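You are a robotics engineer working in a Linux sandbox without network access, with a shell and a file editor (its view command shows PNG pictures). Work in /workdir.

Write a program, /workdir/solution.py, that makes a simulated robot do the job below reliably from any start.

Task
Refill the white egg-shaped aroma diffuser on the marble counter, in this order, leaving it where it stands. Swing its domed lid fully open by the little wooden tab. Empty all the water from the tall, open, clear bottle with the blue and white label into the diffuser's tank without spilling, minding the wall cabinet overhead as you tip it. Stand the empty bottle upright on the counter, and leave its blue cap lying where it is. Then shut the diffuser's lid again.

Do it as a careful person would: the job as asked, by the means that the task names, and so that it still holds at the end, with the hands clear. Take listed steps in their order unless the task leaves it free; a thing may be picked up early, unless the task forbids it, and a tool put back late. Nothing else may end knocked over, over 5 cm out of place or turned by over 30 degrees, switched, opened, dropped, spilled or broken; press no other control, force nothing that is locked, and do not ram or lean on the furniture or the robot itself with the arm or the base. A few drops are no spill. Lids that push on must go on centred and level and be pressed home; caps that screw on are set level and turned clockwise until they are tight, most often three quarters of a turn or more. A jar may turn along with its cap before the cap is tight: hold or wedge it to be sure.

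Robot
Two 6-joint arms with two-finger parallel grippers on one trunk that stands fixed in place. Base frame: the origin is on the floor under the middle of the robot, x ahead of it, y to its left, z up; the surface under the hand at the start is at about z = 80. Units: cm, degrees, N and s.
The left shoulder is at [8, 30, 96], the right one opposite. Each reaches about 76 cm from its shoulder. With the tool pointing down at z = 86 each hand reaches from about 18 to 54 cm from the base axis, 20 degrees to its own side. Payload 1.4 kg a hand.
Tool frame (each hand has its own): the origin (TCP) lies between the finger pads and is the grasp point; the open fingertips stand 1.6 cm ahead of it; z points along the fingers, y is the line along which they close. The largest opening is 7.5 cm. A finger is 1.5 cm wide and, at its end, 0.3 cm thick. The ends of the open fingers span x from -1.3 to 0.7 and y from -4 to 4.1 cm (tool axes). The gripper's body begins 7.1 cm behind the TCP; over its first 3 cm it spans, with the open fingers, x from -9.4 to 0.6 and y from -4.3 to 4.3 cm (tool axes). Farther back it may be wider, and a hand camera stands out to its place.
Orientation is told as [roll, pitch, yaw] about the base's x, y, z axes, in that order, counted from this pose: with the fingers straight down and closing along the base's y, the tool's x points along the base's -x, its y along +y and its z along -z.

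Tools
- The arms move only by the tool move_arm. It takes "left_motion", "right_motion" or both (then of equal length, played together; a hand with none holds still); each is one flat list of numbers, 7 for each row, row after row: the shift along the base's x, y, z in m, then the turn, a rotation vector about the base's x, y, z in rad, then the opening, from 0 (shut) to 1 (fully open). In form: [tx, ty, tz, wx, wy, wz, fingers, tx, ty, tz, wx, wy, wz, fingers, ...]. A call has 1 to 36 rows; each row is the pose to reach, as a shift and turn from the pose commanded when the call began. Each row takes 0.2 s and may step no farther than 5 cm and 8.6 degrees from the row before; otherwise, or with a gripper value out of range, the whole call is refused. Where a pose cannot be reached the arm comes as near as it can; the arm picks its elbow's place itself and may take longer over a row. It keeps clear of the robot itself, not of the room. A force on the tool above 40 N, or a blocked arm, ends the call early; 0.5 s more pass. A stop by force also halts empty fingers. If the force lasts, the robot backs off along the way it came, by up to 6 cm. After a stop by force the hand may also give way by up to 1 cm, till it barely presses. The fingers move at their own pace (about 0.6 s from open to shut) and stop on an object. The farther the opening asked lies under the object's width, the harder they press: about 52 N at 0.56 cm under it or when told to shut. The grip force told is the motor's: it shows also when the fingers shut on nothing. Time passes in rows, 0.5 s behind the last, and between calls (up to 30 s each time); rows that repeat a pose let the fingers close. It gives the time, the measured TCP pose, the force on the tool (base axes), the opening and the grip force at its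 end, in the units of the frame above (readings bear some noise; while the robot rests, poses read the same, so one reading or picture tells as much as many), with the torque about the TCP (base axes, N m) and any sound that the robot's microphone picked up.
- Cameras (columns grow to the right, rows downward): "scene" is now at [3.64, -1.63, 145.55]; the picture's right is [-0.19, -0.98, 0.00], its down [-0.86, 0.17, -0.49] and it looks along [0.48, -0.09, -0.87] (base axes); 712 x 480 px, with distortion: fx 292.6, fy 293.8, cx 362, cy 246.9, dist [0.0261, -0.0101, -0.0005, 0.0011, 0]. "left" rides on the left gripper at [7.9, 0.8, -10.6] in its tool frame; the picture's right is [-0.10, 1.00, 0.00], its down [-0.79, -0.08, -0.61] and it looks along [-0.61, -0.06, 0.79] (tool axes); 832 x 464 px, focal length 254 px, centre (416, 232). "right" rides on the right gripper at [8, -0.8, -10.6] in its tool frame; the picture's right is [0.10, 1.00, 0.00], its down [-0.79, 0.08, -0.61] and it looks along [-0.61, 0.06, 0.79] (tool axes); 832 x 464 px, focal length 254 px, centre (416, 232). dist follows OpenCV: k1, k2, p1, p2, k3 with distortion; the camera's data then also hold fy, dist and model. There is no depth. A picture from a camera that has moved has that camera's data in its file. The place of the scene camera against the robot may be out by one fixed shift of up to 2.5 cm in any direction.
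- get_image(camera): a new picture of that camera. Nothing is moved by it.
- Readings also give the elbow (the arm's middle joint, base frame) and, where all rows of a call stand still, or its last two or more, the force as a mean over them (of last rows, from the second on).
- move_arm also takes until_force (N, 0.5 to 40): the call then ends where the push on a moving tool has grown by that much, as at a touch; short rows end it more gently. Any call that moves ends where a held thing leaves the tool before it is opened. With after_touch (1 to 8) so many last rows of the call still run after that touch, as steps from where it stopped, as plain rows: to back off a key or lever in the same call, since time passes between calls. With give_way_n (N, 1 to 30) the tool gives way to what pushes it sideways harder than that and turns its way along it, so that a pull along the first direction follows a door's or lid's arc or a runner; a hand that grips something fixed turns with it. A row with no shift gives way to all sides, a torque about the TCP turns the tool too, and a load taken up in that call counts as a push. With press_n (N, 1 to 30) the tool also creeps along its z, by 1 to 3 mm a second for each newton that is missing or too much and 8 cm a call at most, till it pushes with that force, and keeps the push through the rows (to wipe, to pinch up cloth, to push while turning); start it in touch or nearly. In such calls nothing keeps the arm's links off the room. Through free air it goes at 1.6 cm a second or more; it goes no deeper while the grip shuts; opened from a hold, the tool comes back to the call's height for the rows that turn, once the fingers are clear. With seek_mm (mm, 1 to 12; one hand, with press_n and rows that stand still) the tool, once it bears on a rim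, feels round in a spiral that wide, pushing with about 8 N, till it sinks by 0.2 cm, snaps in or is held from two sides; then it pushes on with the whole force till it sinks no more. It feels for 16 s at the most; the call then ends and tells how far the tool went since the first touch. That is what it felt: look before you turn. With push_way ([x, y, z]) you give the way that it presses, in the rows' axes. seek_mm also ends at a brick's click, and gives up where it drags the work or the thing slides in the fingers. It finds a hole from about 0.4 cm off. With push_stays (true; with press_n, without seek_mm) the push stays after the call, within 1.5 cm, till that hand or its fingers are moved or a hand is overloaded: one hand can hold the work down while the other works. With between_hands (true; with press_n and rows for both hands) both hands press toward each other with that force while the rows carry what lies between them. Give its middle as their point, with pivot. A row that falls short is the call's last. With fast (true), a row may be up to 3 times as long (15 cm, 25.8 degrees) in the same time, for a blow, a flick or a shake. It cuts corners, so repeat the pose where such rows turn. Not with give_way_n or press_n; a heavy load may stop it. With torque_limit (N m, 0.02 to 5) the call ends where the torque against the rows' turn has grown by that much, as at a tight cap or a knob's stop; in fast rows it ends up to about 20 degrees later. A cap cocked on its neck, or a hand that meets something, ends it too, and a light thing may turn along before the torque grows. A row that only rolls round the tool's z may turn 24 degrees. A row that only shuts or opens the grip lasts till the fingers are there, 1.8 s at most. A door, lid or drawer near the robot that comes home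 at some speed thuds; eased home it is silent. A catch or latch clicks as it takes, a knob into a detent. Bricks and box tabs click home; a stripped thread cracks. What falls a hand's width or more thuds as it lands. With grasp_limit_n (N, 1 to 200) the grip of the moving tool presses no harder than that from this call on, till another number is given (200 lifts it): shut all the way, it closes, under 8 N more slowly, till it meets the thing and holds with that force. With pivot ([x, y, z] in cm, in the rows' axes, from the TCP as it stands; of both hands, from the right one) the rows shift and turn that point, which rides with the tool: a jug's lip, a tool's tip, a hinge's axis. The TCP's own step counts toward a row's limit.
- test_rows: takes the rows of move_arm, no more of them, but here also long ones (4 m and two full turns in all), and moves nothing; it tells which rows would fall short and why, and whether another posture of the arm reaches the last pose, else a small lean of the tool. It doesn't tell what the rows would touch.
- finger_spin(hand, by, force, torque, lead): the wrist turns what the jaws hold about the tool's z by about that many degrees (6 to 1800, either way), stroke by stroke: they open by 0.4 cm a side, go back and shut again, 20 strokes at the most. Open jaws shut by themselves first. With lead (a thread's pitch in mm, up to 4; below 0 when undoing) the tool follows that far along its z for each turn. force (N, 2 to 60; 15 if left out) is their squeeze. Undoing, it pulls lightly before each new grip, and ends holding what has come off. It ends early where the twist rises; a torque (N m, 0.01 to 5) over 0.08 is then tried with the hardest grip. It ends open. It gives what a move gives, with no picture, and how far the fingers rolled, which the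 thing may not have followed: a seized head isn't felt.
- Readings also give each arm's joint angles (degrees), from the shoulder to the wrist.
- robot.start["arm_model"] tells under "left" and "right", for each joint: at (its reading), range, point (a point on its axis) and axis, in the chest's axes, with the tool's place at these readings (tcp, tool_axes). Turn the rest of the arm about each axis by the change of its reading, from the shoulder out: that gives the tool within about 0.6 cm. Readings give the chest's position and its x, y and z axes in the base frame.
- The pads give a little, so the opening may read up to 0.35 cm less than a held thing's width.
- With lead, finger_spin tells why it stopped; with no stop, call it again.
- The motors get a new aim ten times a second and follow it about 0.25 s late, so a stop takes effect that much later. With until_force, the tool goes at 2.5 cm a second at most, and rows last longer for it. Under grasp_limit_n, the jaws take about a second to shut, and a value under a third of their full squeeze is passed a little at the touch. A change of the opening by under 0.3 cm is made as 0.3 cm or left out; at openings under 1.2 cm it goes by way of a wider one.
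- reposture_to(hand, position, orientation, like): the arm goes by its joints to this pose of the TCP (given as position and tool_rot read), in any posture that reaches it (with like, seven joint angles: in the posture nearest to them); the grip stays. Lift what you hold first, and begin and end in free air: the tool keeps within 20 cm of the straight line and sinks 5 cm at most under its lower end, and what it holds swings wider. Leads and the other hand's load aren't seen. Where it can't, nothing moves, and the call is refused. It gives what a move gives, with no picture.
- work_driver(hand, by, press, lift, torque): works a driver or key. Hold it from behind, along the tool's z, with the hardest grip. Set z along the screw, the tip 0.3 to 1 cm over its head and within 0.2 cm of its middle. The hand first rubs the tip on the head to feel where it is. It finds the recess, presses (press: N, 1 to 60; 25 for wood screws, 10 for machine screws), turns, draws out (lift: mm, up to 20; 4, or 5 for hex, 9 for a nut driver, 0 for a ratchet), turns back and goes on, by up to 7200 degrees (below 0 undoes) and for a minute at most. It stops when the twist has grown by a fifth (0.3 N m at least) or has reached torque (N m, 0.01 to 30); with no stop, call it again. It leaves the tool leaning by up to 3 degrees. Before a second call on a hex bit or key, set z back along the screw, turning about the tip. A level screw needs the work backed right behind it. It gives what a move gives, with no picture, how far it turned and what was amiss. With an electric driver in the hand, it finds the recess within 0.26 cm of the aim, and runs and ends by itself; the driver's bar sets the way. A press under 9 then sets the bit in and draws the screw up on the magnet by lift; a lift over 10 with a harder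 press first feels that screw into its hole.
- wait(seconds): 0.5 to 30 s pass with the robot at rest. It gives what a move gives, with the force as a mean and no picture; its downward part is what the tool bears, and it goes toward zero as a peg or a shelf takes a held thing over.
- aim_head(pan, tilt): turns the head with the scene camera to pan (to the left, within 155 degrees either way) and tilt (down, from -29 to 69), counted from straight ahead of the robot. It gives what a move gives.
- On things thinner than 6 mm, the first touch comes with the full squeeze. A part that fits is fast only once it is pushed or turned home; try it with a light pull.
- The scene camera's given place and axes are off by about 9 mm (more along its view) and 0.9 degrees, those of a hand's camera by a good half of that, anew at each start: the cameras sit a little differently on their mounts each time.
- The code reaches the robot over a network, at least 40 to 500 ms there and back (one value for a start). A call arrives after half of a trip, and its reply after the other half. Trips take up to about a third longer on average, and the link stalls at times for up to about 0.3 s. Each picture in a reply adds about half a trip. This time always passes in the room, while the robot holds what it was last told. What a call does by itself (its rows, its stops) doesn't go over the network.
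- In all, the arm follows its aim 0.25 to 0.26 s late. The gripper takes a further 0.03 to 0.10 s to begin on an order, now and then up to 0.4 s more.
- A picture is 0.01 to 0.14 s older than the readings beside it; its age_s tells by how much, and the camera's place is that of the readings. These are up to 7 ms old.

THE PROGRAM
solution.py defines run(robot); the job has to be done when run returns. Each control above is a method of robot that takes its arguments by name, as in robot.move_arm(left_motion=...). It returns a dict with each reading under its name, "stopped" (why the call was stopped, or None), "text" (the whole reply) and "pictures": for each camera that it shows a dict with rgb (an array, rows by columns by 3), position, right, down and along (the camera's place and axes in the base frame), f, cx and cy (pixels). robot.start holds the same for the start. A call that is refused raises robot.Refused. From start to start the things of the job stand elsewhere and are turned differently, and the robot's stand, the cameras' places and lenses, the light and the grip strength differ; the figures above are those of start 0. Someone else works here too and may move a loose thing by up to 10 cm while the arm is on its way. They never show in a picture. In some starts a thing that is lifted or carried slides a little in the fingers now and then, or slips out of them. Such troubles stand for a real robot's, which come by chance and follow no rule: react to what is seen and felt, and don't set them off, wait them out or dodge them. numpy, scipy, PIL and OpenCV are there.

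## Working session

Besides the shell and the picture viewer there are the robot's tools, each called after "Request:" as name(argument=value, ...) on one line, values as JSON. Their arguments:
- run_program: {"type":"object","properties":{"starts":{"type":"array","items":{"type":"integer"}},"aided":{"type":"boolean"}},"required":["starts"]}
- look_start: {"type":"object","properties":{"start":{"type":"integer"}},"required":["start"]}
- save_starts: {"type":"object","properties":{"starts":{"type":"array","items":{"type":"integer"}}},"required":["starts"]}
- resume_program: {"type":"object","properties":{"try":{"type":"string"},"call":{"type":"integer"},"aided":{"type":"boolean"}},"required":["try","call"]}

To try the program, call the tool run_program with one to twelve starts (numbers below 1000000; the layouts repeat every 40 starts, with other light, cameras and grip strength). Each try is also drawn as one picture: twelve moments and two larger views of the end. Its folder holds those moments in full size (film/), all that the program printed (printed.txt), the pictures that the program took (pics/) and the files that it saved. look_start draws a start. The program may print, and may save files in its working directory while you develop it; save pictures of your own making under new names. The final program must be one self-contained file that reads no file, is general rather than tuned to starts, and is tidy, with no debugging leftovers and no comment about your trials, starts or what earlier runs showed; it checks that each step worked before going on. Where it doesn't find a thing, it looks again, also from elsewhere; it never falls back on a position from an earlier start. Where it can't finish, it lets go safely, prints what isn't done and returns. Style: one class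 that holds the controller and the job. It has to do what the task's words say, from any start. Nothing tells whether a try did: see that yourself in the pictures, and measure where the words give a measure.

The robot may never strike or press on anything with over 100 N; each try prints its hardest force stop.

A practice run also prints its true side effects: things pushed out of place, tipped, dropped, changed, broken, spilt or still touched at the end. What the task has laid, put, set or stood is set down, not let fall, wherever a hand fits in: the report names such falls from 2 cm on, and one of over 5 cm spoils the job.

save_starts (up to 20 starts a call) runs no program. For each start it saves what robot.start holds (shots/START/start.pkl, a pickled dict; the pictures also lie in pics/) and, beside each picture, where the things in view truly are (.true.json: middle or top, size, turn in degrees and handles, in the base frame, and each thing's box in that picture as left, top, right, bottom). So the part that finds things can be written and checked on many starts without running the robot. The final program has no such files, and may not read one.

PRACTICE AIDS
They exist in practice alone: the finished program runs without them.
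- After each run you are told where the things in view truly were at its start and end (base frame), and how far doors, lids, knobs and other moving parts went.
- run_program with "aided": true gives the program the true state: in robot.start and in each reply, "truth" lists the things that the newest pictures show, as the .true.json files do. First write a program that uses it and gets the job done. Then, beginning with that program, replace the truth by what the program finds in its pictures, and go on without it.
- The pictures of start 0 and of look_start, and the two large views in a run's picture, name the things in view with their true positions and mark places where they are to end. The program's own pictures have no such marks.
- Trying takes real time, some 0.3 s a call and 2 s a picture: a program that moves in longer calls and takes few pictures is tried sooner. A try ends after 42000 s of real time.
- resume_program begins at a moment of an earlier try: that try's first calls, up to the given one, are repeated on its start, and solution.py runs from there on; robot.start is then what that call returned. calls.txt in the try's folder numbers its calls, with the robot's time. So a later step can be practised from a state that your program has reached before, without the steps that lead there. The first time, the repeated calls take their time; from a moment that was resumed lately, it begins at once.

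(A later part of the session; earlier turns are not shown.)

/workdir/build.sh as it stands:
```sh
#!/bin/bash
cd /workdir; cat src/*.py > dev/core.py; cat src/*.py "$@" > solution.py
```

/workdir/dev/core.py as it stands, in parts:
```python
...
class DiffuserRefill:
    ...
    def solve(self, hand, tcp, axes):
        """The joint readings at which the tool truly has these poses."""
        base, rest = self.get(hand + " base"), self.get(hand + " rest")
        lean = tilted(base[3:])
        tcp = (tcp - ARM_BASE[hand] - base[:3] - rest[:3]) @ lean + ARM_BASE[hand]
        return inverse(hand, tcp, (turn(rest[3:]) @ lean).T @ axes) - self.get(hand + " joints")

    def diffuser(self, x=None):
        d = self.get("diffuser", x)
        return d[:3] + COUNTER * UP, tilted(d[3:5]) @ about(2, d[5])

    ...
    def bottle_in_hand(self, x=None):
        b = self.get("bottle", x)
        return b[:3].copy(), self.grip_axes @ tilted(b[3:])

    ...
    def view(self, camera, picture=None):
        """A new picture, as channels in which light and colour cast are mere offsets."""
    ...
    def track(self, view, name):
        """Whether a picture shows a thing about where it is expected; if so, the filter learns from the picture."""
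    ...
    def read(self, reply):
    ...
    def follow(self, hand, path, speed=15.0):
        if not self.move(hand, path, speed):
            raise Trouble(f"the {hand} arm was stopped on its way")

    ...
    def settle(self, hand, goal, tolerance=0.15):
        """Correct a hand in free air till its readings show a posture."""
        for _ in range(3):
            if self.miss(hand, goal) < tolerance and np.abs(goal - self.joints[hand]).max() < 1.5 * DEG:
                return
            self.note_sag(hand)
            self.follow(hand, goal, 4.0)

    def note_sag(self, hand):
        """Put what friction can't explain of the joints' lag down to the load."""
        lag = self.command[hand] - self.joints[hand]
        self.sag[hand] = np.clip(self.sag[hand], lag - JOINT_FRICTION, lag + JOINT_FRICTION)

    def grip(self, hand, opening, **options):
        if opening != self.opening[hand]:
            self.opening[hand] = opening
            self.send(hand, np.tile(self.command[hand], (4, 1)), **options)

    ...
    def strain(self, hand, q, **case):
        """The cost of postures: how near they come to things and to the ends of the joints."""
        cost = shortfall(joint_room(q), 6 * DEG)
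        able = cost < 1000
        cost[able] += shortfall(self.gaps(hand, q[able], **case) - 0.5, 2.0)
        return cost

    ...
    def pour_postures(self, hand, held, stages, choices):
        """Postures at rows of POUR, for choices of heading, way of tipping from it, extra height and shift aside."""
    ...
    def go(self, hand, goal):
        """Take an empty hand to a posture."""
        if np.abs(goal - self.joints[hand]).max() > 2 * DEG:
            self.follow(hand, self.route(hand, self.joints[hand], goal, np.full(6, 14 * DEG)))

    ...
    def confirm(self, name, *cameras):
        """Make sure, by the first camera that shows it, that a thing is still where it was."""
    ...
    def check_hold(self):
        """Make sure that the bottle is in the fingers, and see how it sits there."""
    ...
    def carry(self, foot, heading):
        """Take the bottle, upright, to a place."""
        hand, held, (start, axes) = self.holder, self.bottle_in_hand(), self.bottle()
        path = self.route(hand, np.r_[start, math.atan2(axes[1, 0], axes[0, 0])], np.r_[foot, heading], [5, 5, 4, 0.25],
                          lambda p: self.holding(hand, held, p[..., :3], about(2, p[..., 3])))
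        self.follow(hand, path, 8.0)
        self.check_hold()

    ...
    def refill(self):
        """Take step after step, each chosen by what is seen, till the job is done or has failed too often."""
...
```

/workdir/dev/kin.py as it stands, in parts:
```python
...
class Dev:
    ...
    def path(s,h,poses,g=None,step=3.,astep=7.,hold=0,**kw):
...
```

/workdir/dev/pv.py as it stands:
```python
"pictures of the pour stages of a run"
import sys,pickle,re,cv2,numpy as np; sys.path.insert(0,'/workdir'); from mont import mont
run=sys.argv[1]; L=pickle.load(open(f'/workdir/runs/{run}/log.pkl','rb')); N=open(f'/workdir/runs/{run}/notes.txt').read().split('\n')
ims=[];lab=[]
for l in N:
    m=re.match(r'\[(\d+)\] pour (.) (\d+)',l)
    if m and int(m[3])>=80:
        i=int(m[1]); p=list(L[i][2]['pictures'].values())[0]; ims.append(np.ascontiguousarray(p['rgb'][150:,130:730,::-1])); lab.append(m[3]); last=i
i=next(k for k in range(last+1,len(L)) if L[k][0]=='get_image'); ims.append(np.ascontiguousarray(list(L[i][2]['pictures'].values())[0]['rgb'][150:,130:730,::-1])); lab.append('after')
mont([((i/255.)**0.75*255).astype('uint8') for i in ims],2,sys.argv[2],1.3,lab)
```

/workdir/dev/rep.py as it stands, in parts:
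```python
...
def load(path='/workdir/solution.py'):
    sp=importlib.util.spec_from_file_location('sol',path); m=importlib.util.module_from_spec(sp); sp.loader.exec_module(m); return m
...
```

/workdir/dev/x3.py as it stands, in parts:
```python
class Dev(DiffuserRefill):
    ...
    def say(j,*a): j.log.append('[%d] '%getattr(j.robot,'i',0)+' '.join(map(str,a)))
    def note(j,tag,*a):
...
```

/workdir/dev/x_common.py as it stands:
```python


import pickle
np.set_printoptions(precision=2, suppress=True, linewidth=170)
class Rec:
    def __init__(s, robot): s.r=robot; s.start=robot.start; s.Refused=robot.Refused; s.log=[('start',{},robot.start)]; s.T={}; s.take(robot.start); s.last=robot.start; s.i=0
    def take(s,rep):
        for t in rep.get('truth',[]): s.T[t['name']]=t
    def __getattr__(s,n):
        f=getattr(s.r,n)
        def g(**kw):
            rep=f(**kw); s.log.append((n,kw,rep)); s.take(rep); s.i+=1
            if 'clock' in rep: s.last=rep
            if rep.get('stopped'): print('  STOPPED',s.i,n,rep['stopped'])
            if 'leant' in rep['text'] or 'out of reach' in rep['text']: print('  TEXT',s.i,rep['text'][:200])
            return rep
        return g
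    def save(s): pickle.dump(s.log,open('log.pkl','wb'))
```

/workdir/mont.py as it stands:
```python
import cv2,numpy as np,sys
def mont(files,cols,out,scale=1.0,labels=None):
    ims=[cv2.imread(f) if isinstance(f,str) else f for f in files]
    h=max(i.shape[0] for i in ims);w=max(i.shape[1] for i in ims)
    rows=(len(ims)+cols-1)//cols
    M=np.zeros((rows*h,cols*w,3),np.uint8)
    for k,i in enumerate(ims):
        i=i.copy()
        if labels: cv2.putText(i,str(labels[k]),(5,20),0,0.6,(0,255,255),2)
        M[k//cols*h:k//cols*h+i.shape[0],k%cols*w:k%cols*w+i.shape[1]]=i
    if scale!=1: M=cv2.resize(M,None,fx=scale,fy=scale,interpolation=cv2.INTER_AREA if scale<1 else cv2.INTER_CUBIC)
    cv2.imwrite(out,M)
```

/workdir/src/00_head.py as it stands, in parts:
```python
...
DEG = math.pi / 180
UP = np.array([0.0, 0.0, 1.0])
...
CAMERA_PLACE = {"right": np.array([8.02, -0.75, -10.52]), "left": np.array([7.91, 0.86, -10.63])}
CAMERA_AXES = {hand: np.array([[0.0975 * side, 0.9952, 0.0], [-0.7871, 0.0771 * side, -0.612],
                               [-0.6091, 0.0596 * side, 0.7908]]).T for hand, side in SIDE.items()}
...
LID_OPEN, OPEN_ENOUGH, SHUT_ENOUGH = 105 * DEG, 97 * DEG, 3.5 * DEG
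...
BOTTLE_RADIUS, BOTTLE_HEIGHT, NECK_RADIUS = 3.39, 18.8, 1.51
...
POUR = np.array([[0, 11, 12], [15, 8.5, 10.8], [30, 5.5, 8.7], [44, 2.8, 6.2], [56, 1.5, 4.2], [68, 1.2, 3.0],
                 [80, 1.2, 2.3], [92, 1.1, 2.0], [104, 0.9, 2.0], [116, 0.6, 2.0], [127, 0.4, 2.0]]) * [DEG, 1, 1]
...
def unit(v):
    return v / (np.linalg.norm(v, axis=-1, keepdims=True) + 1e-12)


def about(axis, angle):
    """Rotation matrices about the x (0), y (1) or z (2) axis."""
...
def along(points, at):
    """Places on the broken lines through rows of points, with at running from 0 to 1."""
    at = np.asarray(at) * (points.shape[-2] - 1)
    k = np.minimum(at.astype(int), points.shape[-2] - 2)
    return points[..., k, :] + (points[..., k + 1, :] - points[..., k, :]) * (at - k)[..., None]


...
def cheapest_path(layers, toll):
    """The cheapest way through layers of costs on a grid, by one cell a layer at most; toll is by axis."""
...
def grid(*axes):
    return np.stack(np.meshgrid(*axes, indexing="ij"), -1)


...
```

View /workdir/v/a.png

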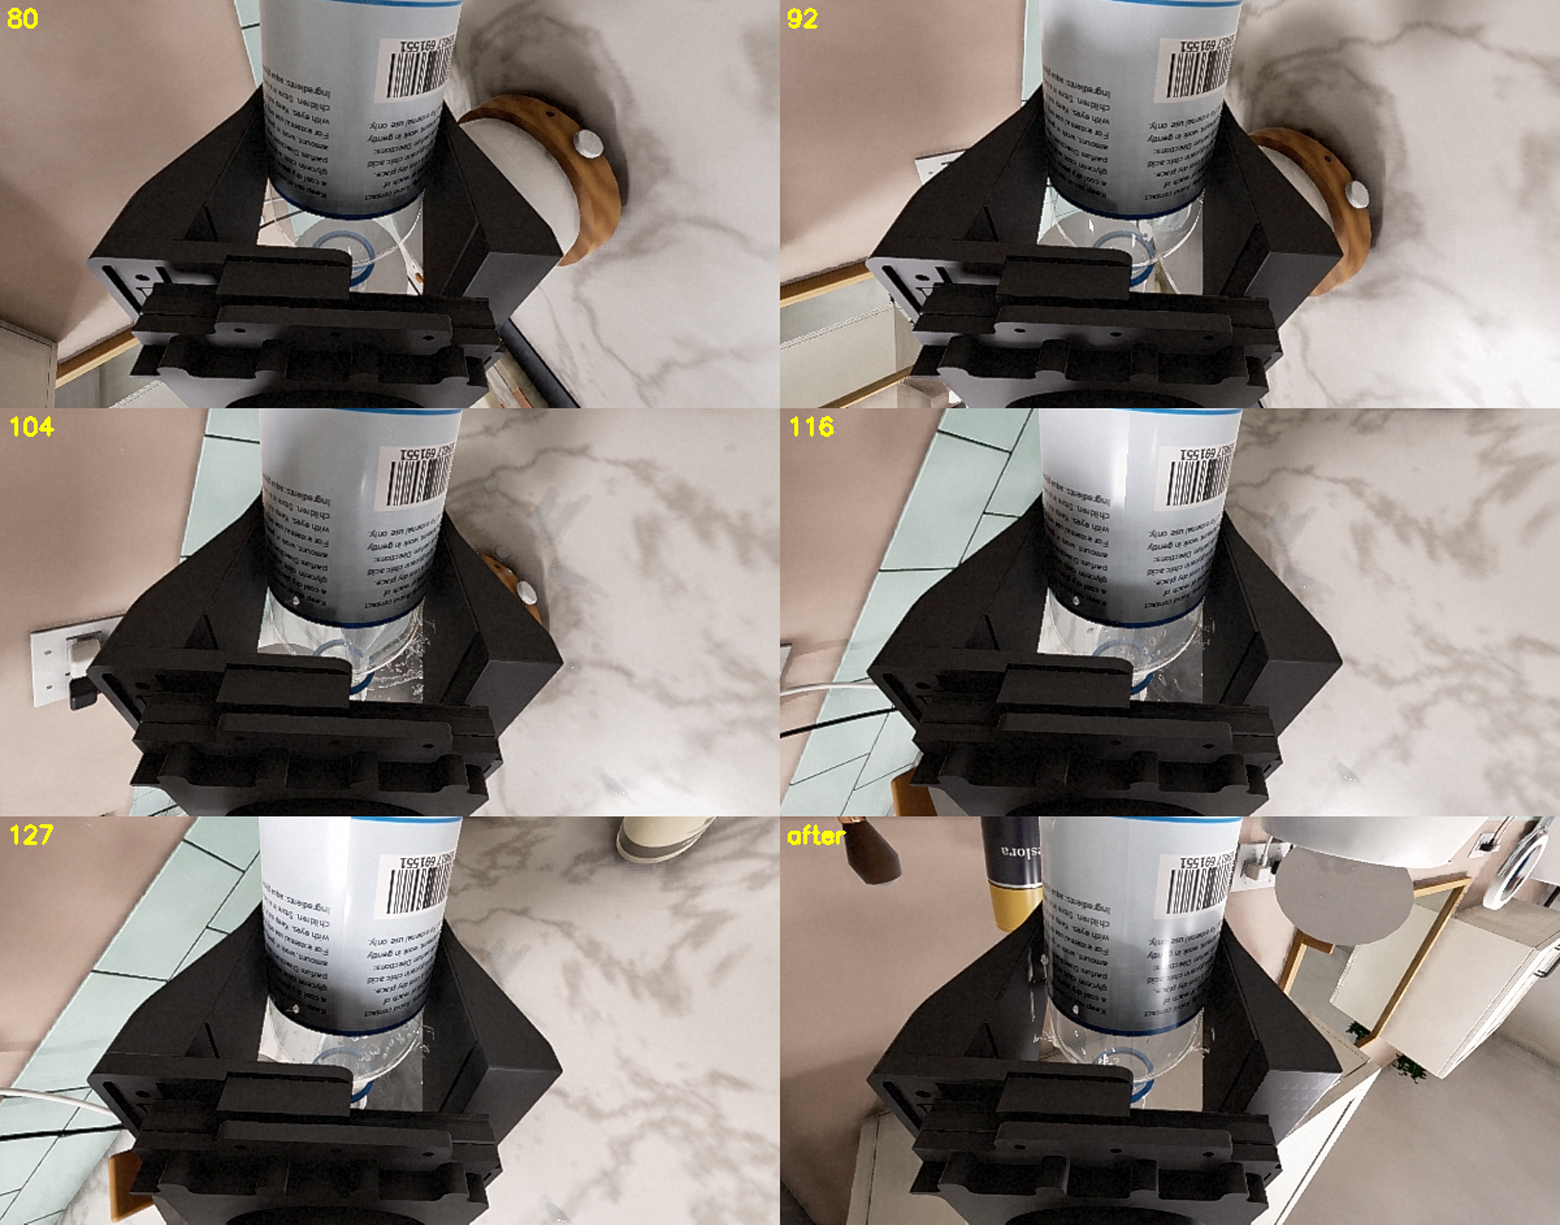

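```bash
cd /workdir && cat runs/010_start30/calls.txt | sed -n 50,95p | tr '\n' ';'; ls runs/010_start30; grep -n "pour\|plan" runs/010_start30/printed.txt | cut -c1-200; grep -n "POUR = " -A3 runs/010_start30/solution.py; grep -n "def pour_postures" -A24 runs/010_start30/solution.py;  grep -n "def pour(" -A30 runs/010_start30/solution.py
```

```text
50 81.3 s move_arm;51 81.5 s get_image;52 88.8 s move_arm;53 89.0 s get_image;54 92.0 s move_arm;55 92.1 s get_image;56 92.4 s get_image;57 95.4 s move_arm;58 95.5 s get_image;59 95.8 s get_image;60 98.6 s move_arm;61 98.8 s get_image;62 99.0 s get_image;63 102.8 s move_arm;64 103.0 s get_image;65 103.2 s get_image;66 107.0 s move_arm;67 108.7 s move_arm;68 108.8 s get_image;69 109.1 s get_image;70 112.7 s move_arm;71 112.8 s get_image;72 113.1 s get_image;73 116.7 s move_arm;74 116.8 s get_image;75 117.1 s get_image;76 121.2 s move_arm;77 122.9 s move_arm;78 123.0 s get_image;79 123.3 s get_image;80 126.7 s move_arm;81 128.9 s move_arm;82 130.4 s move_arm;83 130.5 s get_image;84 130.8 s get_image;85 134.2 s move_arm;86 134.4 s get_image;87 138.1 s wait;88 138.3 s get_image;89 145.4 s move_arm;90 147.3 s move_arm;91 147.5 s get_image;92 154.7 s move_arm;93 154.8 s get_image;94 157.6 s move_arm;95 159.1 s move_arm;calls.txt
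film
film.png
log.pkl
pics
printed.txt
solution.py
15:pour r 15.0 B [53.9, -31.8, 93.9] 15 est [ 54.5 -31.7  93.8] 15 w 6.44 miss [-0.1  0.  -0.3] 
16:pour r 30.0 B [53.8, -30.8, 94.3] 29 est [ 54.4 -30.7  94.1] 29 w 6.44 miss [-0.2  0.1 -0.3] 
17:pour r 44.0 B [53.9, -29.5, 95.3] 43 est [ 54.4 -29.6  95.1] 44 w 6.44 miss [-0.2  0.2 -0.3] 
18:pour r 56.0 B [53.9, -29.1, 97.6] 54 est [ 54.5 -29.2  97.4] 55 w 6.44 miss [-0.2  0.3 -0.1] 
19:pour r 68.0 B [54.3, -29.5, 95.7] 67 est [ 54.7 -29.7  95.5] 68 w 6.44 miss [ 0.   0.2 -0.2] 
20:pour r 80.0 B [54.6, -29.9, 97.1] 78 est [ 55.  -30.1  96.9] 80 w 6.44 miss [0.4 0.2 0. ] 
21:pour r 92.0 B [54.3, -29.7, 96.6] 90 est [ 54.7 -29.9  96.5] 92 w 6.44 miss [ 0.   0.1 -0.3] 
22:pour r 104.0 B [54.2, -28.8, 98.6] 102 est [ 54.6 -29.4  98.6] 104 w 6.44 miss [-0.  -0.1 -0.1] 
23:pour r 115.0 B [54.2, -27.9, 100.3] 113 est [ 54.6 -28.3 100.2] 115 w 6.41 miss [-0.1 -0.1 -0.1] 
24:pour r 125.0 B [54.3, -26.7, 101.5] 124 est [ 54.6 -27.  101.5] 125 w 6.38 miss [-0.   0.  -0.2] 
25:poured r 0.0 B [54.3, -26.7, 101.5] 124 est [ 54.6 -27.  101.5] 125 w 6.38  
78:POUR = np.array([[0, 11, 12], [15, 8.5, 10.8], [30, 5.5, 8.7], [44, 2.8, 6.2], [56, 1.5, 4.2], [68, 1.2, 3.0],
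79-                 [80, 1.2, 2.3], [92, 1.1, 2.0], [104, 0.9, 2.0], [115, 0.6, 2.0], [125, 0.4, 2.0]]) * [DEG, 1, 1]
80-
81-# Kinds of outline, told along the outline's outward normal.
940:    def pour_postures(self, hand, held, stages, choices):
941-        """Postures at rows of POUR, for choices of heading, way of tipping from it, and extra height."""
942-        tilt, short, height = np.moveaxis(stages, -1, 0)
943-        heading, side, extra = np.moveaxis(choices, -1, 0)
944-        toward = about(2, heading + side)
945-        tipped = toward @ about(1, tilt)
946-        origin, axes = self.diffuser()
947-        lip = origin + axes @ (BODY_PROFILE[-1, 1] * UP) + (height + extra)[..., None] * UP - short[..., None] * toward[..., 0]
948-        return self.holding(hand, held, lip - tipped @ [NECK_RADIUS - 0.3, 0, BOTTLE_HEIGHT], tipped @ about(2, -side))
949-
950-    def plan_pour(self, hand, held):
951-        """The best way for this hand to tip the bottle over the open tank."""
952-        plans = []
953-        for sign in (1, -1):
954-            choices = grid(np.radians(np.arange(-80, 91, 10)), sign * np.radians(np.arange(50, 141, 10)), [0, 1, 2.2, 4, 6.5])
955-            layers = np.array([self.strain(hand, self.pour_postures(hand, held, stage, choices), width=2 * BOTTLE_RADIUS,
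956-                                           held=held, angle=LID_OPEN) + choices[..., 2] * (0.9 if stage[0] > 1 else 0.1)
957-                               for stage in POUR])
958-            cells, cost = cheapest_path(layers, [0.2, 0.2, 0.1])
959-            plans.append(SimpleNamespace(choices=choices[tuple(cells.T)], cost=cost))
960-        return min(plans, key=lambda plan: plan.cost)
961-
962-    # ------------------------------------------------------------------ getting about
963-
964-    def follow(self, hand, path, speed=15.0):
1081:    def pour(self):
1082-        hand = self.holder
1083-        plan = self.plan_pour(hand, self.bottle_in_hand())
1084-
1085-        def postures(at):
1086-            return self.pour_postures(hand, self.bottle_in_hand(), along(POUR, at), along(plan.choices, at))
1087-
1088-        arm, (foot, axes) = self.arm(hand, postures([0])[0]), self.bottle_in_hand()
1089-        self.carry(arm.tcp + arm.axes @ foot, plan.choices[0, 0])
1090-        stops = np.linspace(0, 1, len(POUR))
1091-        for first, last in zip(stops[:-1], stops[1:]):
1092-            self.check_hold()
1093-            path = postures(np.linspace(first, last, 5)[1:])
1094-            self.follow(hand, path, 6.0 if last < 0.35 else 3.0)
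1095-            self.settle(hand, path[-1], 0.4)
1096-            self.note("pour", hand, along(POUR, [last])[0, 0] / DEG, path[-1])
1097-        self.read(self.robot.wait(seconds=3))
1098-        self.note("poured", hand)
1099-        self.emptied = True
1100-        self.follow(hand, postures(np.linspace(1, 0, 41)), 9.0)
1101-
1102-    def stand_bottle(self):
1103-        hand = self.holder
1104-        foot, heading = self.home
1105-        axes = about(2, heading)
1106-        self.check_hold()
1107-        self.carry(foot + 5 * UP, heading)
1108-        for height in (1.5, -0.2):
1109-            self.check_hold()
1110-            down = self.holding(hand, self.bottle_in_hand(), foot + height * UP, axes)
1111-            self.follow(hand, down, 3.0)
```

```bash
cd /workdir && python3 - <<'E'
import pickle,numpy as np,cv2
from mont import mont
L=pickle.load(open('runs/010_start30/log.pkl','rb'))
ims=[];lab=[]
for i in range(73,92):
    if L[i][0]=='get_image':
        c=L[i][1]['camera']; print(i,c)
        if c=='right':
            ims.append(np.ascontiguousarray(L[i][2]['pictures'][c]['rgb'][150:,130:730,::-1])); lab.append(i)
mont([((i/255.)**0.75*255).astype('uint8') for i in ims],2,'v/a.png',1.3,lab)
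E
```

```text
74 scene
75 right
78 scene
79 right
83 scene
84 right
86 scene
88 scene
91 right
```

View /workdir/v/a.png

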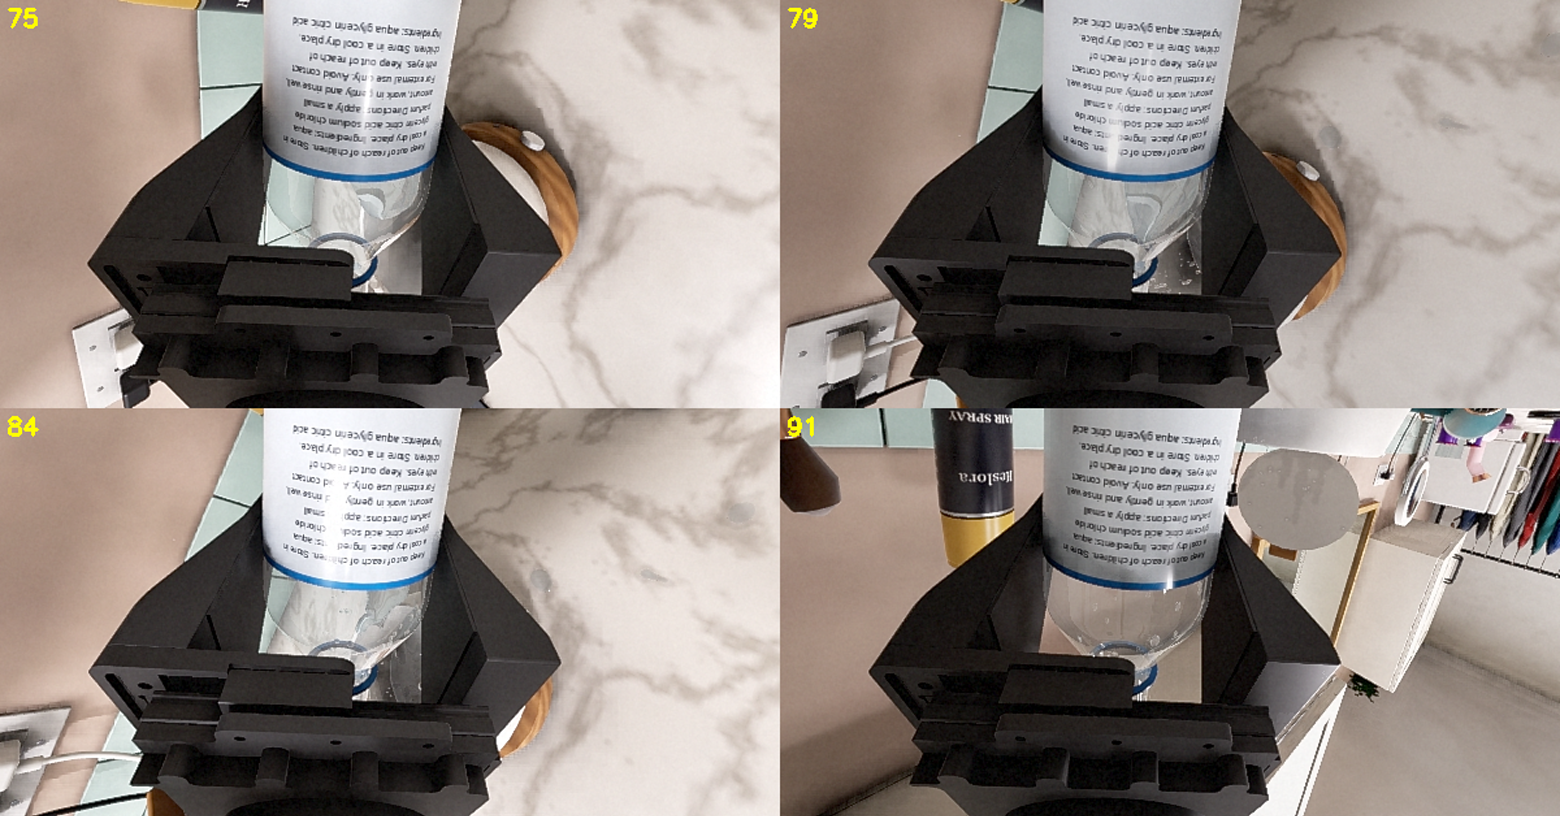

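```bash
cd /workdir && cat > dev/x4.py <<'E'

# ---- experiment: watch the pour with the left camera
SIDES=[80,90]; STEP=4; 
def look_pose(j,hand,target,dirs):
    "best posture for a camera looking at target"
    best=None
    for d,az,el,roll in dirs:
        v=np.array([math.cos(el)*math.cos(az),math.cos(el)*math.sin(az),-math.sin(el)])
        r=unit(np.cross(v,UP)); C=np.column_stack([r,np.cross(v,r),v])@about(2,roll); A=C@CAMERA_AXES[hand].T
        q=j.solve(hand,target-d*v-A@CAMERA_PLACE[hand],A); c=j.strain(hand,q[None],width=0)[0]+0.3*d
        if best is None or c<best[0]: best=(c,q,(d,az/DEG,el/DEG,roll/DEG))
    j.say('look',best[0],best[2]); return best[1]
class Dev2(Dev):
    def plan_pour(self,hand,held):
        choices = grid(np.radians(np.arange(-80, 81, 10)), np.radians(SIDES), [0, 1, 2.2, 4, 6], [0])
        risk = 0.9 * choices[..., 2]
        layers = np.array([self.strain(hand, self.pour_postures(hand, held, stage, choices), width=2 * BOTTLE_RADIUS,
                                       held=held, angle=LID_OPEN) + risk * (1 if stage[0] > 60 * DEG else 0.1) for stage in POUR])
        cells, cost = cheapest_path(layers, [0.2, 0.2, 0.1, 0.2])
        return SimpleNamespace(choices=choices[tuple(cells.T)], cost=cost+(100 if hand=='left' else 0))
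    def pour(self):
        hand=self.holder; self.check_hold(); plan=self.plan_pour(hand,self.bottle_in_hand()); self.note('plan',plan); self.say(plan.choices/[DEG,DEG,1,1])
        postures=lambda at: self.pour_postures(hand, self.bottle_in_hand(), along(POUR, at), along(plan.choices, at))
        arm = self.arm(hand, postures([0])[0]); self.carry(arm.tcp + arm.axes @ self.bottle_in_hand()[0], plan.choices[0, 0])
        self.confirm("diffuser", hand, "scene")
        self.follow(hand,postures(np.linspace(0,.5,20)),6.0); self.settle(hand,postures([.5])[0],.3); self.check_hold()
        self.go('left',look_pose(self,'left',self.diffuser()[0]+12*UP,[(d,az*DEG,el*DEG,r*DEG) for d in (22,25,28,32) for az in range(-110,-60,10) for el in (15,25,35) for r in range(-180,180,20)]))
        self.track(self.view('left'),'diffuser')
        at=.5
        for t in np.arange(76,129,STEP):
            new=np.interp(t*DEG,POUR[:,0],np.linspace(0,1,len(POUR)))
            self.follow(hand,postures(np.linspace(at,new,3)[1:]),3.0); at=new
            self.robot.get_image(camera='left'); self.note('pour',hand,t,postures([at])[0]); self.note_sag(hand)
        self.read(self.robot.wait(seconds=3)); self.robot.get_image(camera='left'); self.emptied=True
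        self.follow(hand, postures(np.linspace(at, 0, 41)), 9.0); self.robot.get_image(camera='left')
        raise KeyboardInterrupt
def run(robot):
    rb=Rec(robot); j=Dev2(rb); j.log=[]
    try: j.refill()
    except KeyboardInterrupt: pass
    finally: rb.save(); open('notes.txt','w').write('\n'.join(j.log)+'\n')
E
./build.sh dev/x_common.py dev/x3.py dev/x4.py
```

```text
(no output)
```

Request:
run_program(starts=[26], aided=true)

```text
start 26: the program ran to its end; ended at 231 s after 116 calls; force stops 0; side effects: spilled 4 ml or g; water bottle is still touched; something was spilt; picture: runs/013_start26/film.png
truly, at the start (base frame, cm): aroma diffuser lid middle [48.2, -16.5, 92.0], turned to -0.0 degrees (shut 0.0, open 105.0); distilled water bottle middle [45.7, -3.6, 89.4], turned -115.0 degrees; aroma diffuser middle [48.3, -16.5, 85.5], turned -80.0 degrees; body lotion bottle middle [45.0, -41.5, 88.7], turned -100.0 degrees; aroma diffuser key middle [42.0, -17.6, 82.0], slid to -0.0 (shut 0.0, open 0.3); body lotion bottle pump middle [44.2, -41.4, 99.7], slid to -0.0 (shut 0.0, open 1.4); straightener arm middle [40.2, 11.5, 85.1], turned to 9.0 degrees (shut 0.0, open 9.0); hair straightener middle [42.3, 11.5, 82.1], turned -90.0 degrees; heat mat middle [42.0, 11.5, 80.2], turned -90.0 degrees; distilled water bottle cap middle [28.0, -15.0, 80.8], turned 90.0 degrees; hair dryer middle [53.5, 46.5, 83.4], turned -99.0 degrees; make-up brush middle [59.8, -41.7, 87.4], turned -169.0 degrees; straightener key middle [53.0, 11.5, 84.1], slid to -0.0 (shut 0.0, open 0.3); brush pot middle [61.0, -40.5, 84.8], turned 90.0 degrees; pegs drawer middle [42.0, -26.5, 63.9], slid to 0.0 (shut 0.0, open 39.0); hair spray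 can middle [65.0, -28.5, 89.8], turned -95.0 degrees
truly, at the end (base frame, cm): aroma diffuser lid middle [55.2, -15.2, 95.6], turned to 105.0 degrees (shut 0.0, open 105.0); distilled water bottle middle [40.1, -26.3, 94.7], turned -158.0 degrees; aroma diffuser middle [48.4, -16.7, 85.5], turned -78.0 degrees; aroma diffuser cord middle [65.0, -1.7, 86.5]; body lotion bottle pump middle [44.2, -41.4, 99.7], slid to -0.0 (shut 0.0, open 1.4); aroma diffuser key middle [42.2, -18.1, 82.0], slid to -0.0 (shut 0.0, open 0.3); body lotion bottle middle [45.0, -41.5, 88.7], turned -100.0 degrees; straightener key middle [53.0, 11.5, 84.1], slid to -0.0 (shut 0.0, open 0.3); straightener arm middle [40.2, 11.5, 85.1], turned to 9.0 degrees (shut 0.0, open 9.0); distilled water bottle cap middle [28.0, -15.0, 80.8], turned 90.0 degrees; hair straightener middle [42.3, 11.5, 82.1], turned -90.0 degrees; hair straightener cord middle [67.2, 13.5, 86.8]; heat mat middle [42.0, 11.5, 80.2], turned -90.0 degrees; make-up brush middle [61.0, -37.7, 88.4], turned 85.0 degrees; aroma diffuser plug middle [72.6, 8.5, 102.2], turned -90.0 degrees; hair spray can cap middle [65.0, -28.5, 100.0], turned -95.0 degrees
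truly, parts that move: aroma diffuser lid turns from 0 (shut) to 105 (open) degrees: -0 at the start, -0 to 105 on the way, 105 at the end; aroma diffuser key slides from 0 (shut) to 3 (open) mm: -0 at the start, -0 to -0 on the way, -0 at the end; body lotion bottle pump slides from 0 (shut) to 14 (open) mm: -0 at the start, -0 to -0 on the way, -0 at the end; straightener arm turns from 0 (shut) to 9 (open) degrees: 9 at the start, 9 to 9 on the way, 9 at the end; straightener key slides from 0 (shut) to 3 (open) mm: -0 at the start, -0 to -0 on the way, -0 at the end; pegs drawer slides from 0 (shut) to 390 (open) mm: 0 at the start, 0 to 0 on the way, 0 at the end; face cloths drawer slides from 0 (shut) to 390 (open) mm: 0 at the start, 0 to 0 on the way, 0 at the end; hair dryer switch turns from 0 (shut) to 50 (open) degrees: -0 at the start, -0 to -0 on the way, -0 at the end
  TEXT 13 clock: 29.1
left_position: [37.86, -15.78, 88.47]
left_tool_rot: [-87.5, -0.6, 80.1]
left_contact_force: [-0.7, 2.8, 4.2]
left_torque: [0.05, 0.07, -0.07]
left_gripper_width: 0.0
left_grasp_force: 34.
Setback: the left arm was stopped on its way.
  TEXT 20 clock: 50.6
left_position: [36.96, -18.23, 87.48]
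left_tool_rot: [-85.7, -3.9, 78.5]
left_contact_force: [-1.3, 2.7, 3.1]
left_torque: [0.1, 0.04, -0.06]
left_gripper_width: 0.0
left_grasp_force: 34.1
Setback: the left arm was stopped on its way.
```

```bash
cd /workdir && grep -v "track\|swing" runs/013_start26/notes.txt | cut -c1-175 | tail -32; cat > dev/lv.py <<'E'
import sys,pickle,re,cv2,numpy as np; sys.path.insert(0,'/workdir'); from mont import mont
run=sys.argv[1]; L=pickle.load(open(f'/workdir/runs/{run}/log.pkl','rb')); N=open(f'/workdir/runs/{run}/notes.txt').read().split('\n')
ims=[];lab=[]; lo=int(sys.argv[3]) if len(sys.argv)>3 else 84
for l in N:
    m=re.match(r'\[(\d+)\] pour (.) (\d+)',l)
    if m and int(m[3])>=lo:
        i=int(m[1]); p=list(L[i][2]['pictures'].values())[0]; ims.append(np.ascontiguousarray(p['rgb'][122:342,306:526,::-1])); lab.append(m[3]); last=i
mont([((i/255.)**0.8*255).astype('uint8') for i in ims[:12]],4,sys.argv[2],1.8,lab)
E
python3 dev/lv.py 013_start26 v/a.png; python3 - <<'E'
import pickle
L=pickle.load(open('/workdir/runs/013_start26/log.pkl','rb'))
for i in (13,20): print([l for l in L[i][2]['text'].split('\n') if 'reach' in l or 'left_joint' in l])
E
```

```text
[56] survey r 0 lid 105.0 /106 D [48.4, -16.7, 85.5] 0 / [ 47.9 -17. ] B [45.7, -3.6, 89.4] 0 / [45.3 -3.8 89.4] 0 w 0.0  wall 74.9 -52.0
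[56] plan right 3.5 (array([10.3,  0. ,  1.3]), 12)
[62] close in r 0 lid 105.0 /104 D [48.4, -16.7, 85.5] 0 / [ 48.2 -16.8] B [45.7, -3.6, 89.4] 0 / [45.6 -3.8 89.4] 0 w 7.49 miss [-0.1  0.2 -0.1] 
[67] close in r 0 lid 105.0 /104 D [48.4, -16.7, 85.5] 0 / [ 48.2 -16.8] B [45.7, -3.6, 89.4] 0 / [45.6 -3.7 89.4] 0 w 7.49 miss [ 0.1 -0.1  0.2] 
[73] lifted r 0 lid 105.0 /104 D [48.4, -16.7, 85.5] 0 / [ 48.2 -16.8] B [45.6, -3.6, 93.4] 3 / [45.6 -3.8 93.3] 0 w 6.46  
[74] plan  2.2 [[-30.0, 80.0, 1.0, 0.0], [-20.0, 80.0, 4.0, 0.0], [-20.0, 80.0, 4.0, 0.0]]
[74] [[-30.   80.    1.    0. ]
 [-30.   80.    1.    0. ]
 [-30.   80.    2.2   0. ]
 [-30.   80.    4.    0. ]
 [-30.   80.    6.    0. ]
 [-30.   80.    4.    0. ]
 [-30.   80.    4.    0. ]
 [-20.   80.    4.    0. ]
 [-20.   80.    4.    0. ]
 [-20.   80.    4.    0. ]
 [-20.   80.    4.    0. ]]
[80] look 8.4 (28, -110.0, 14.999999999999998, -140.0)
[85] pour r 76 lid 105.0 /104 D [48.4, -16.7, 85.5] 0 / [ 48.3 -16.8] B [41.3, -25.1, 96.4] 76 / [ 41.1 -25.4  96.3] 76 w 6.46 miss [ 0.1  0.1 -0.2] 
[87] pour r 80 lid 105.0 /104 D [48.4, -16.7, 85.5] 0 / [ 48.3 -16.8] B [41.4, -25.2, 97.0] 80 / [ 41.1 -25.5  96.9] 80 w 6.46 miss [0.1 0.1 0. ] 
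[89] pour r 84 lid 105.0 /104 D [48.4, -16.7, 85.5] 0 / [ 48.3 -16.8] B [41.6, -25.7, 97.3] 84 / [ 41.4 -26.2  97.2] 84 w 6.46 miss [-0.1 -0.2 -0.2] 
[91] pour r 88 lid 105.0 /104 D [48.4, -16.7, 85.5] 0 / [ 48.3 -16.8] B [42.0, -26.0, 97.8] 88 / [ 41.8 -26.5  97.7] 88 w 6.46 miss [-0.3 -0.2 -0.3] 
[93] pour r 92 lid 105.0 /104 D [48.4, -16.7, 85.5] 0 / [ 48.3 -16.8] B [42.8, -26.1, 98.6] 92 / [ 42.7 -26.6  98.6] 92 w 6.46 miss [-0.1 -0.1  0.1] 
[95] pour r 96 lid 105.0 /104 D [48.4, -16.7, 85.5] 0 / [ 48.3 -16.8] B [43.1, -26.0, 99.1] 97 / [ 42.9 -26.3  99. ] 97 w 6.46 miss [ 0.1  0.  -0.2] 
[97] pour r 100 lid 105.0 /104 D [48.4, -16.7, 85.5] 0 / [ 48.3 -16.8] B [43.1, -25.7, 100.3] 101 / [ 42.9 -26.1 100.2] 101 w 6.43 miss [-0.   0.   0.4] 
[99] pour r 104 lid 105.0 /104 D [48.4, -16.7, 85.5] 0 / [ 48.3 -16.8] B [43.4, -25.4, 100.6] 104 / [ 43.2 -25.7 100.5] 105 w 6.43 miss [0.1 0.1 0.1] 
[101] pour r 108 lid 105.0 /104 D [48.4, -16.7, 85.5] 0 / [ 48.3 -16.8] B [43.4, -25.2, 101.2] 108 / [ 43.2 -25.5 101.2] 109 w 6.43 miss [-0.1  0.1  0.2] 
[103] pour r 112 lid 105.0 /104 D [48.4, -16.7, 85.5] 0 / [ 48.3 -16.8] B [43.7, -24.8, 101.7] 113 / [ 43.5 -25.1 101.7] 113 w 6.43 miss [0.1 0.1 0.1] 
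[105] pour r 116 lid 105.0 /104 D [48.4, -16.7, 85.5] 0 / [ 48.3 -16.8] B [44.0, -24.4, 102.4] 116 / [ 43.8 -24.7 102.4] 116 w 6.43 miss [0.1 0.1 0.2] 
[107] pour r 120 lid 105.0 /104 D [48.4, -16.7, 85.5] 0 / [ 48.3 -16.8] B [44.3, -24.0, 102.9] 120 / [ 44.1 -24.3 102.9] 121 w 6.43 miss [0.2 0.1 0.2] 
[109] pour r 124 lid 105.0 /104 D [48.4, -16.7, 85.5] 0 / [ 48.3 -16.8] B [44.5, -23.5, 103.4] 124 / [ 44.3 -23.8 103.4] 124 w 6.43 miss [0.1 0.2 0.1] 
[111] pour r 128 lid 105.0 /104 D [48.4, -16.7, 85.5] 0 / [ 48.3 -16.8] B [44.5, -23.3, 103.9] 127 / [ 44.3 -23.7 103.8] 127 w 6.43 miss [-0.1 -0.   0.2] 
['left_joint angles: [67.1, 52.2, 0.0, 114.1, -71.6, 147.2, 93.3]', "left hand out of reach, approached as far as the arm can: row 26 (row 26: the arm would meet the robot's body; short by 0.7 cm and 3.0 degrees)"]
['left_joint angles: [69.1, 53.6, 0.0, 109.2, -64.8, 147.6, 92.9]', "left hand out of reach, approached as far as the arm can: row 25 (row 25: the arm would meet the robot's body; short by 0.2 cm and 4.0 degrees)"]
```

View /workdir/v/a.png

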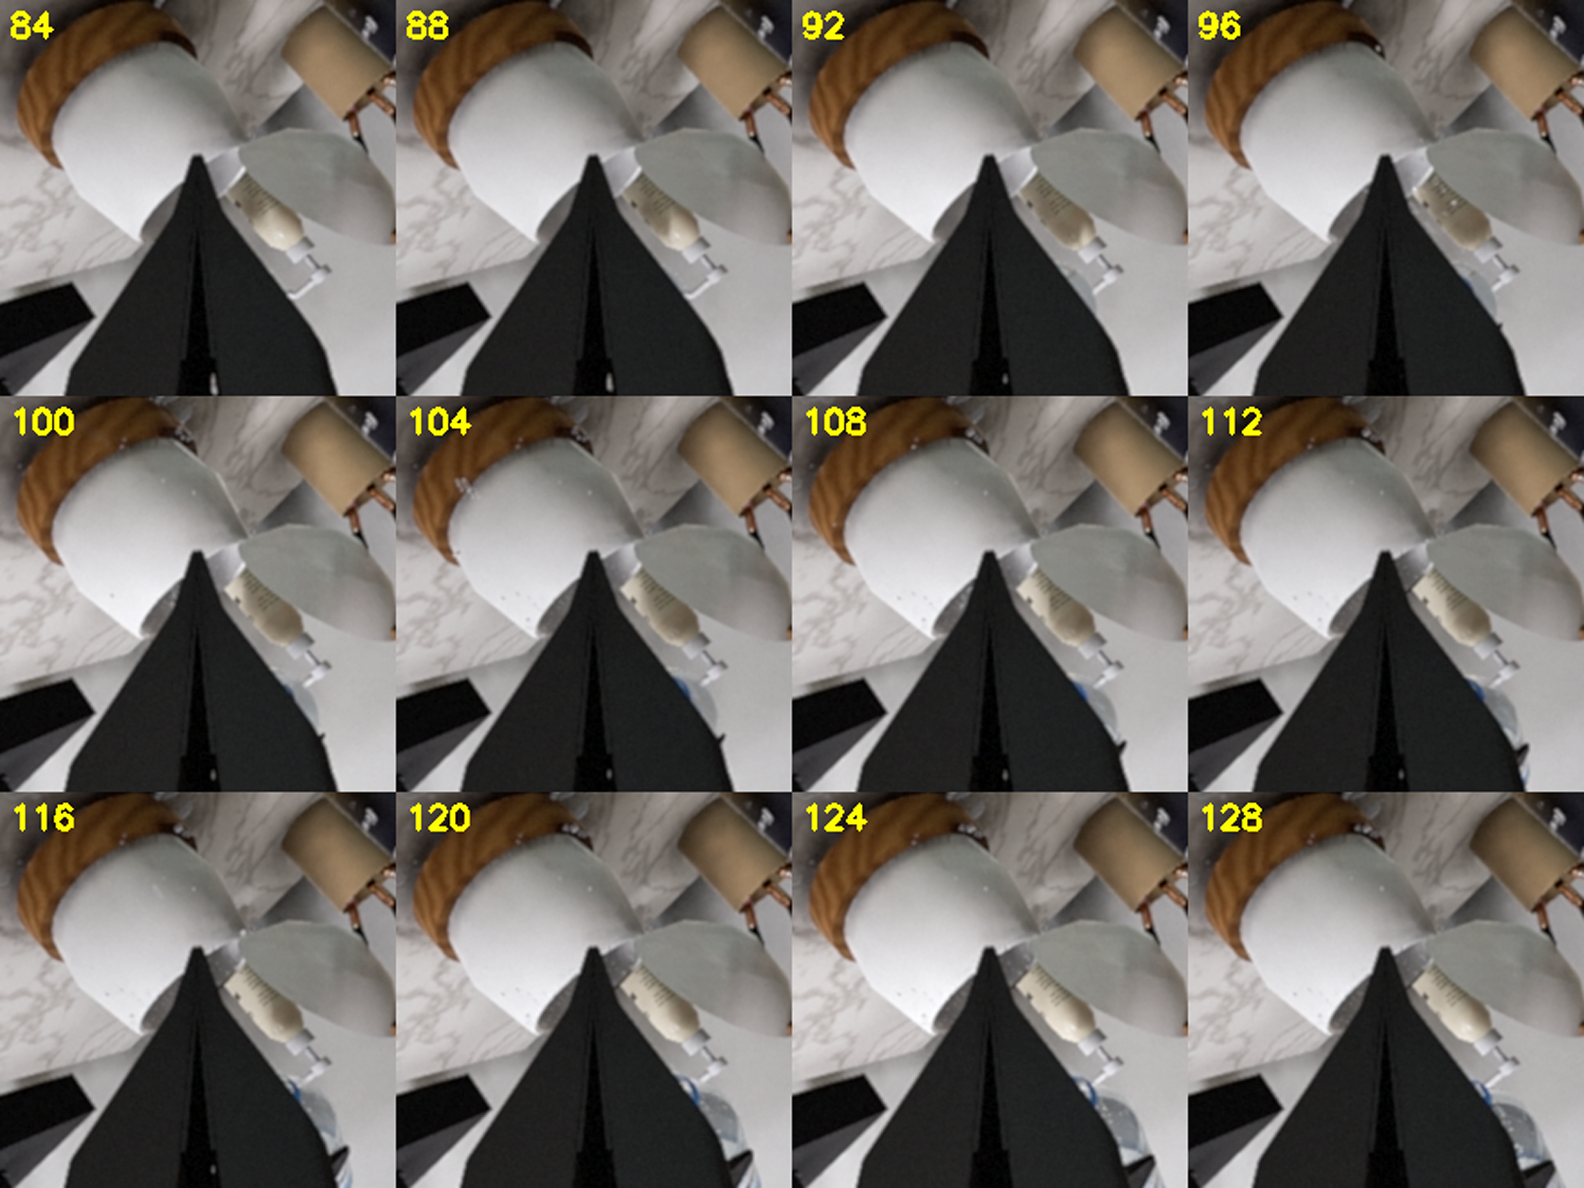

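```bash
cd /workdir
python3 - <<'E'
p='/workdir/dev/x4.py'; s=open(p).read()
s=s.replace("q=j.solve(hand,target-d*v-A@CAMERA_PLACE[hand],A); c=j.strain(hand,q[None],width=0)[0]+0.3*d","q=j.solve(hand,target-d*unit(v-0.3*C[:,1])-A@CAMERA_PLACE[hand],A); c=j.strain(hand,q[None],width=7.5)[0]+0.3*d+100*(q[4]>140*DEG)")
s=s.replace("self.go('left',look_pose","self.grip('left',7.5); self.go('left',look_pose")
s=s.replace("for d in (22,25,28,32) for az in range(-110,-60,10) for el in (15,25,35)","for d in (19,22,25,28,32) for az in range(-100,-30,10) for el in (25,35,45)")
s=s.replace("SIDES=[80,90]","SIDES=[50,60,70,80,90]")
open(p,'w').write(s)
p='/workdir/dev/lv.py'; s=open(p).read()
s=s.replace("[122:342,306:526,::-1]","[45:265,306:526,::-1]")
open(p,'w').write(s)
E
./build.sh dev/x_common.py dev/x3.py dev/x4.py
```

```text
(no output)
```

Request:
run_program(starts=[9], aided=true)

```text
start 9: the program crashed; ended at 4 s after 3 calls; force stops 0; side effects: none; picture: runs/014_start9/film.png
truly, at the start (base frame, cm): aroma diffuser lid middle [58.0, -16.4, 92.0], turned to -0.0 degrees (shut 0.0, open 105.0); distilled water bottle middle [42.2, -25.5, 89.4], turned 107.0 degrees; aroma diffuser middle [58.1, -16.4, 85.5], turned -68.0 degrees; aroma diffuser key middle [52.1, -18.8, 82.0], slid to -0.0 (shut 0.0, open 0.3); hair dryer middle [53.5, 36.5, 83.4], turned -99.0 degrees; hair spray can middle [65.0, -38.5, 89.8], turned -95.0 degrees; make-up brush middle [61.0, -47.7, 88.4], turned 85.0 degrees; body lotion bottle middle [45.0, -51.5, 88.7], turned -100.0 degrees; distilled water bottle cap middle [28.0, -25.0, 80.8], turned 90.0 degrees; brush pot middle [61.0, -50.5, 84.8], turned 90.0 degrees; make-up brush middle [59.8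, -51.7, 87.4], turned -169.0 degrees; hair dryer cord middle [63.2, 32.1, 82.2]; make-up brush middle [62.4, -51.1, 87.4], turned -35.0 degrees; pegs drawer middle [42.0, -36.5, 63.9], slid to 0.0 (shut 0.0, open 39.0); straightener arm middle [40.2, 1.5, 85.1], turned to 9.0 degrees (shut 0.0, open 9.0); face cloths drawer middle [42.0, 13.5, 63.9], slid to 0.0 (shut 0.0, open 39.0)
truly, at the end (base frame, cm): aroma diffuser lid middle [58.0, -16.4, 92.0], turned to -0.0 degrees (shut 0.0, open 105.0); distilled water bottle middle [42.2, -25.5, 89.4], turned 107.0 degrees; aroma diffuser middle [58.1, -16.4, 85.5], turned -68.0 degrees; hair dryer middle [53.5, 36.5, 83.4], turned -99.0 degrees; aroma diffuser key middle [52.1, -18.8, 82.0], slid to -0.0 (shut 0.0, open 0.3); hair spray can middle [65.0, -38.5, 89.8], turned -95.0 degrees; hair spray can cap middle [65.0, -38.5, 100.0], turned -95.0 degrees; make-up brush middle [61.0, -47.7, 88.4], turned 85.0 degrees; body lotion bottle middle [45.0, -51.5, 88.7], turned -100.0 degrees; make-up brush middle [59.8, -51.7, 87.4], turned -169.0 degrees; hair dryer cord middle [63.2, 32.1, 82.2]; brush pot middle [61.0, -50.5, 84.8], turned 90.0 degrees; distilled water bottle cap middle [28.0, -25.0, 80.8], turned 90.0 degrees; make-up brush middle [62.4, -51.1, 87.4], turned -35.0 degrees; straightener arm middle [40.2, 1.5, 85.1], turned to 9.0 degrees (shut 0.0, open 9.0); face cloths drawer middle [42.0, 13.5, 63.9], slid to 0.0 (shut 0.0, open 39.0)
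truly, parts that move: aroma diffuser lid turns from 0 (shut) to 105 (open) degrees: -0 at the start, -0 to -0 on the way, -0 at the end; aroma diffuser key slides from 0 (shut) to 3 (open) mm: -0 at the start, -0 to -0 on the way, -0 at the end; pegs drawer slides from 0 (shut) to 390 (open) mm: 0 at the start, 0 to 0 on the way, 0 at the end; straightener arm turns from 0 (shut) to 9 (open) degrees: 9 at the start, 9 to 9 on the way, 9 at the end; face cloths drawer slides from 0 (shut) to 390 (open) mm: 0 at the start, 0 to 0 on the way, 0 at the end
  TEXT 3 clock: 3.6
left_position: [39.8, 30.26, 88.43]
left_tool_rot: [0.3, -0.2, -0.1]
left_contact_force: [0.0, -0.3, -0.2]
left_torque: [0.03, 0.01, 0.01]
left_gripper_width: 7.5
left_grasp_force: 0.1
left
Traceback (most recent call last):
  File "solution.py", line 1389, in run
    try: j.refill()
         ~~~~~~~~^^
  File "solution.py", line 1296, in refill
    self.draw_back()
    ~~~~~~~~~~~~~~^^
  File "solution.py", line 1074, in draw_back
    self.follow(hand, self.shifted(hand, self.joints[hand], 9 * UP, [0.25, 0.5, 0.75, 1]))
    ~~~~~~~~~~~^^^^^^^^^^^^^^^^^^^^^^^^^^^^^^^^^^^^^^^^^^^^^^^^^^^^^^^^^^^^^^^^^^^^^^^^^^^
  File "solution.py", line 829, in follow
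    raise Trouble(f"the {hand} arm was stopped on its way")
<run_path>.Trouble: the right arm was stopped on its way
```

```bash
cd /workdir && python3 - <<'E'
import pickle
L=pickle.load(open('/workdir/runs/014_start9/log.pkl','rb'))
for i in (0,3): print([l for l in L[i][2]['text'].split('\n') if 'reach' in l or 'right_joint' in l or 'right_pos' in l])
import numpy as np
for s in range(40):
    st=pickle.load(open(f'/workdir/shots/{s}/start.pkl','rb'))
    if abs(st['right_position'][0]-39.7)>1 or abs(st['right_position'][1]+30)>1 or abs(st['left_position'][0]-39.7)>1: print(s,st['right_position'],st['left_position'])
E
```

```text
['right_position: [49.72, -30.22, 87.72]', 'right_joint angles: [-0.2, 51.9, 0.0, 53.1, 74.8, 90.2, -0.3]']
['right_position: [49.58, -30.3, 92.72]', 'right_joint angles: [-0.3, 53.8, 0.0, 38.2, 88.0, 90.2, -0.3]', 'right hand out of reach, approached as far as the arm can: row 5 (row 5: joint 4 at its end (1 is at the shoulder); short by 2.3 cm and 0.0 degrees)']
9 [49.72, -30.22, 87.72] [39.8, 30.24, 88.43]
17 [30.87, -29.81, 88.5] [39.31, 30.31, 89.39]
39 [30.56, -29.79, 88.46] [39.86, 30.25, 88.56]
```

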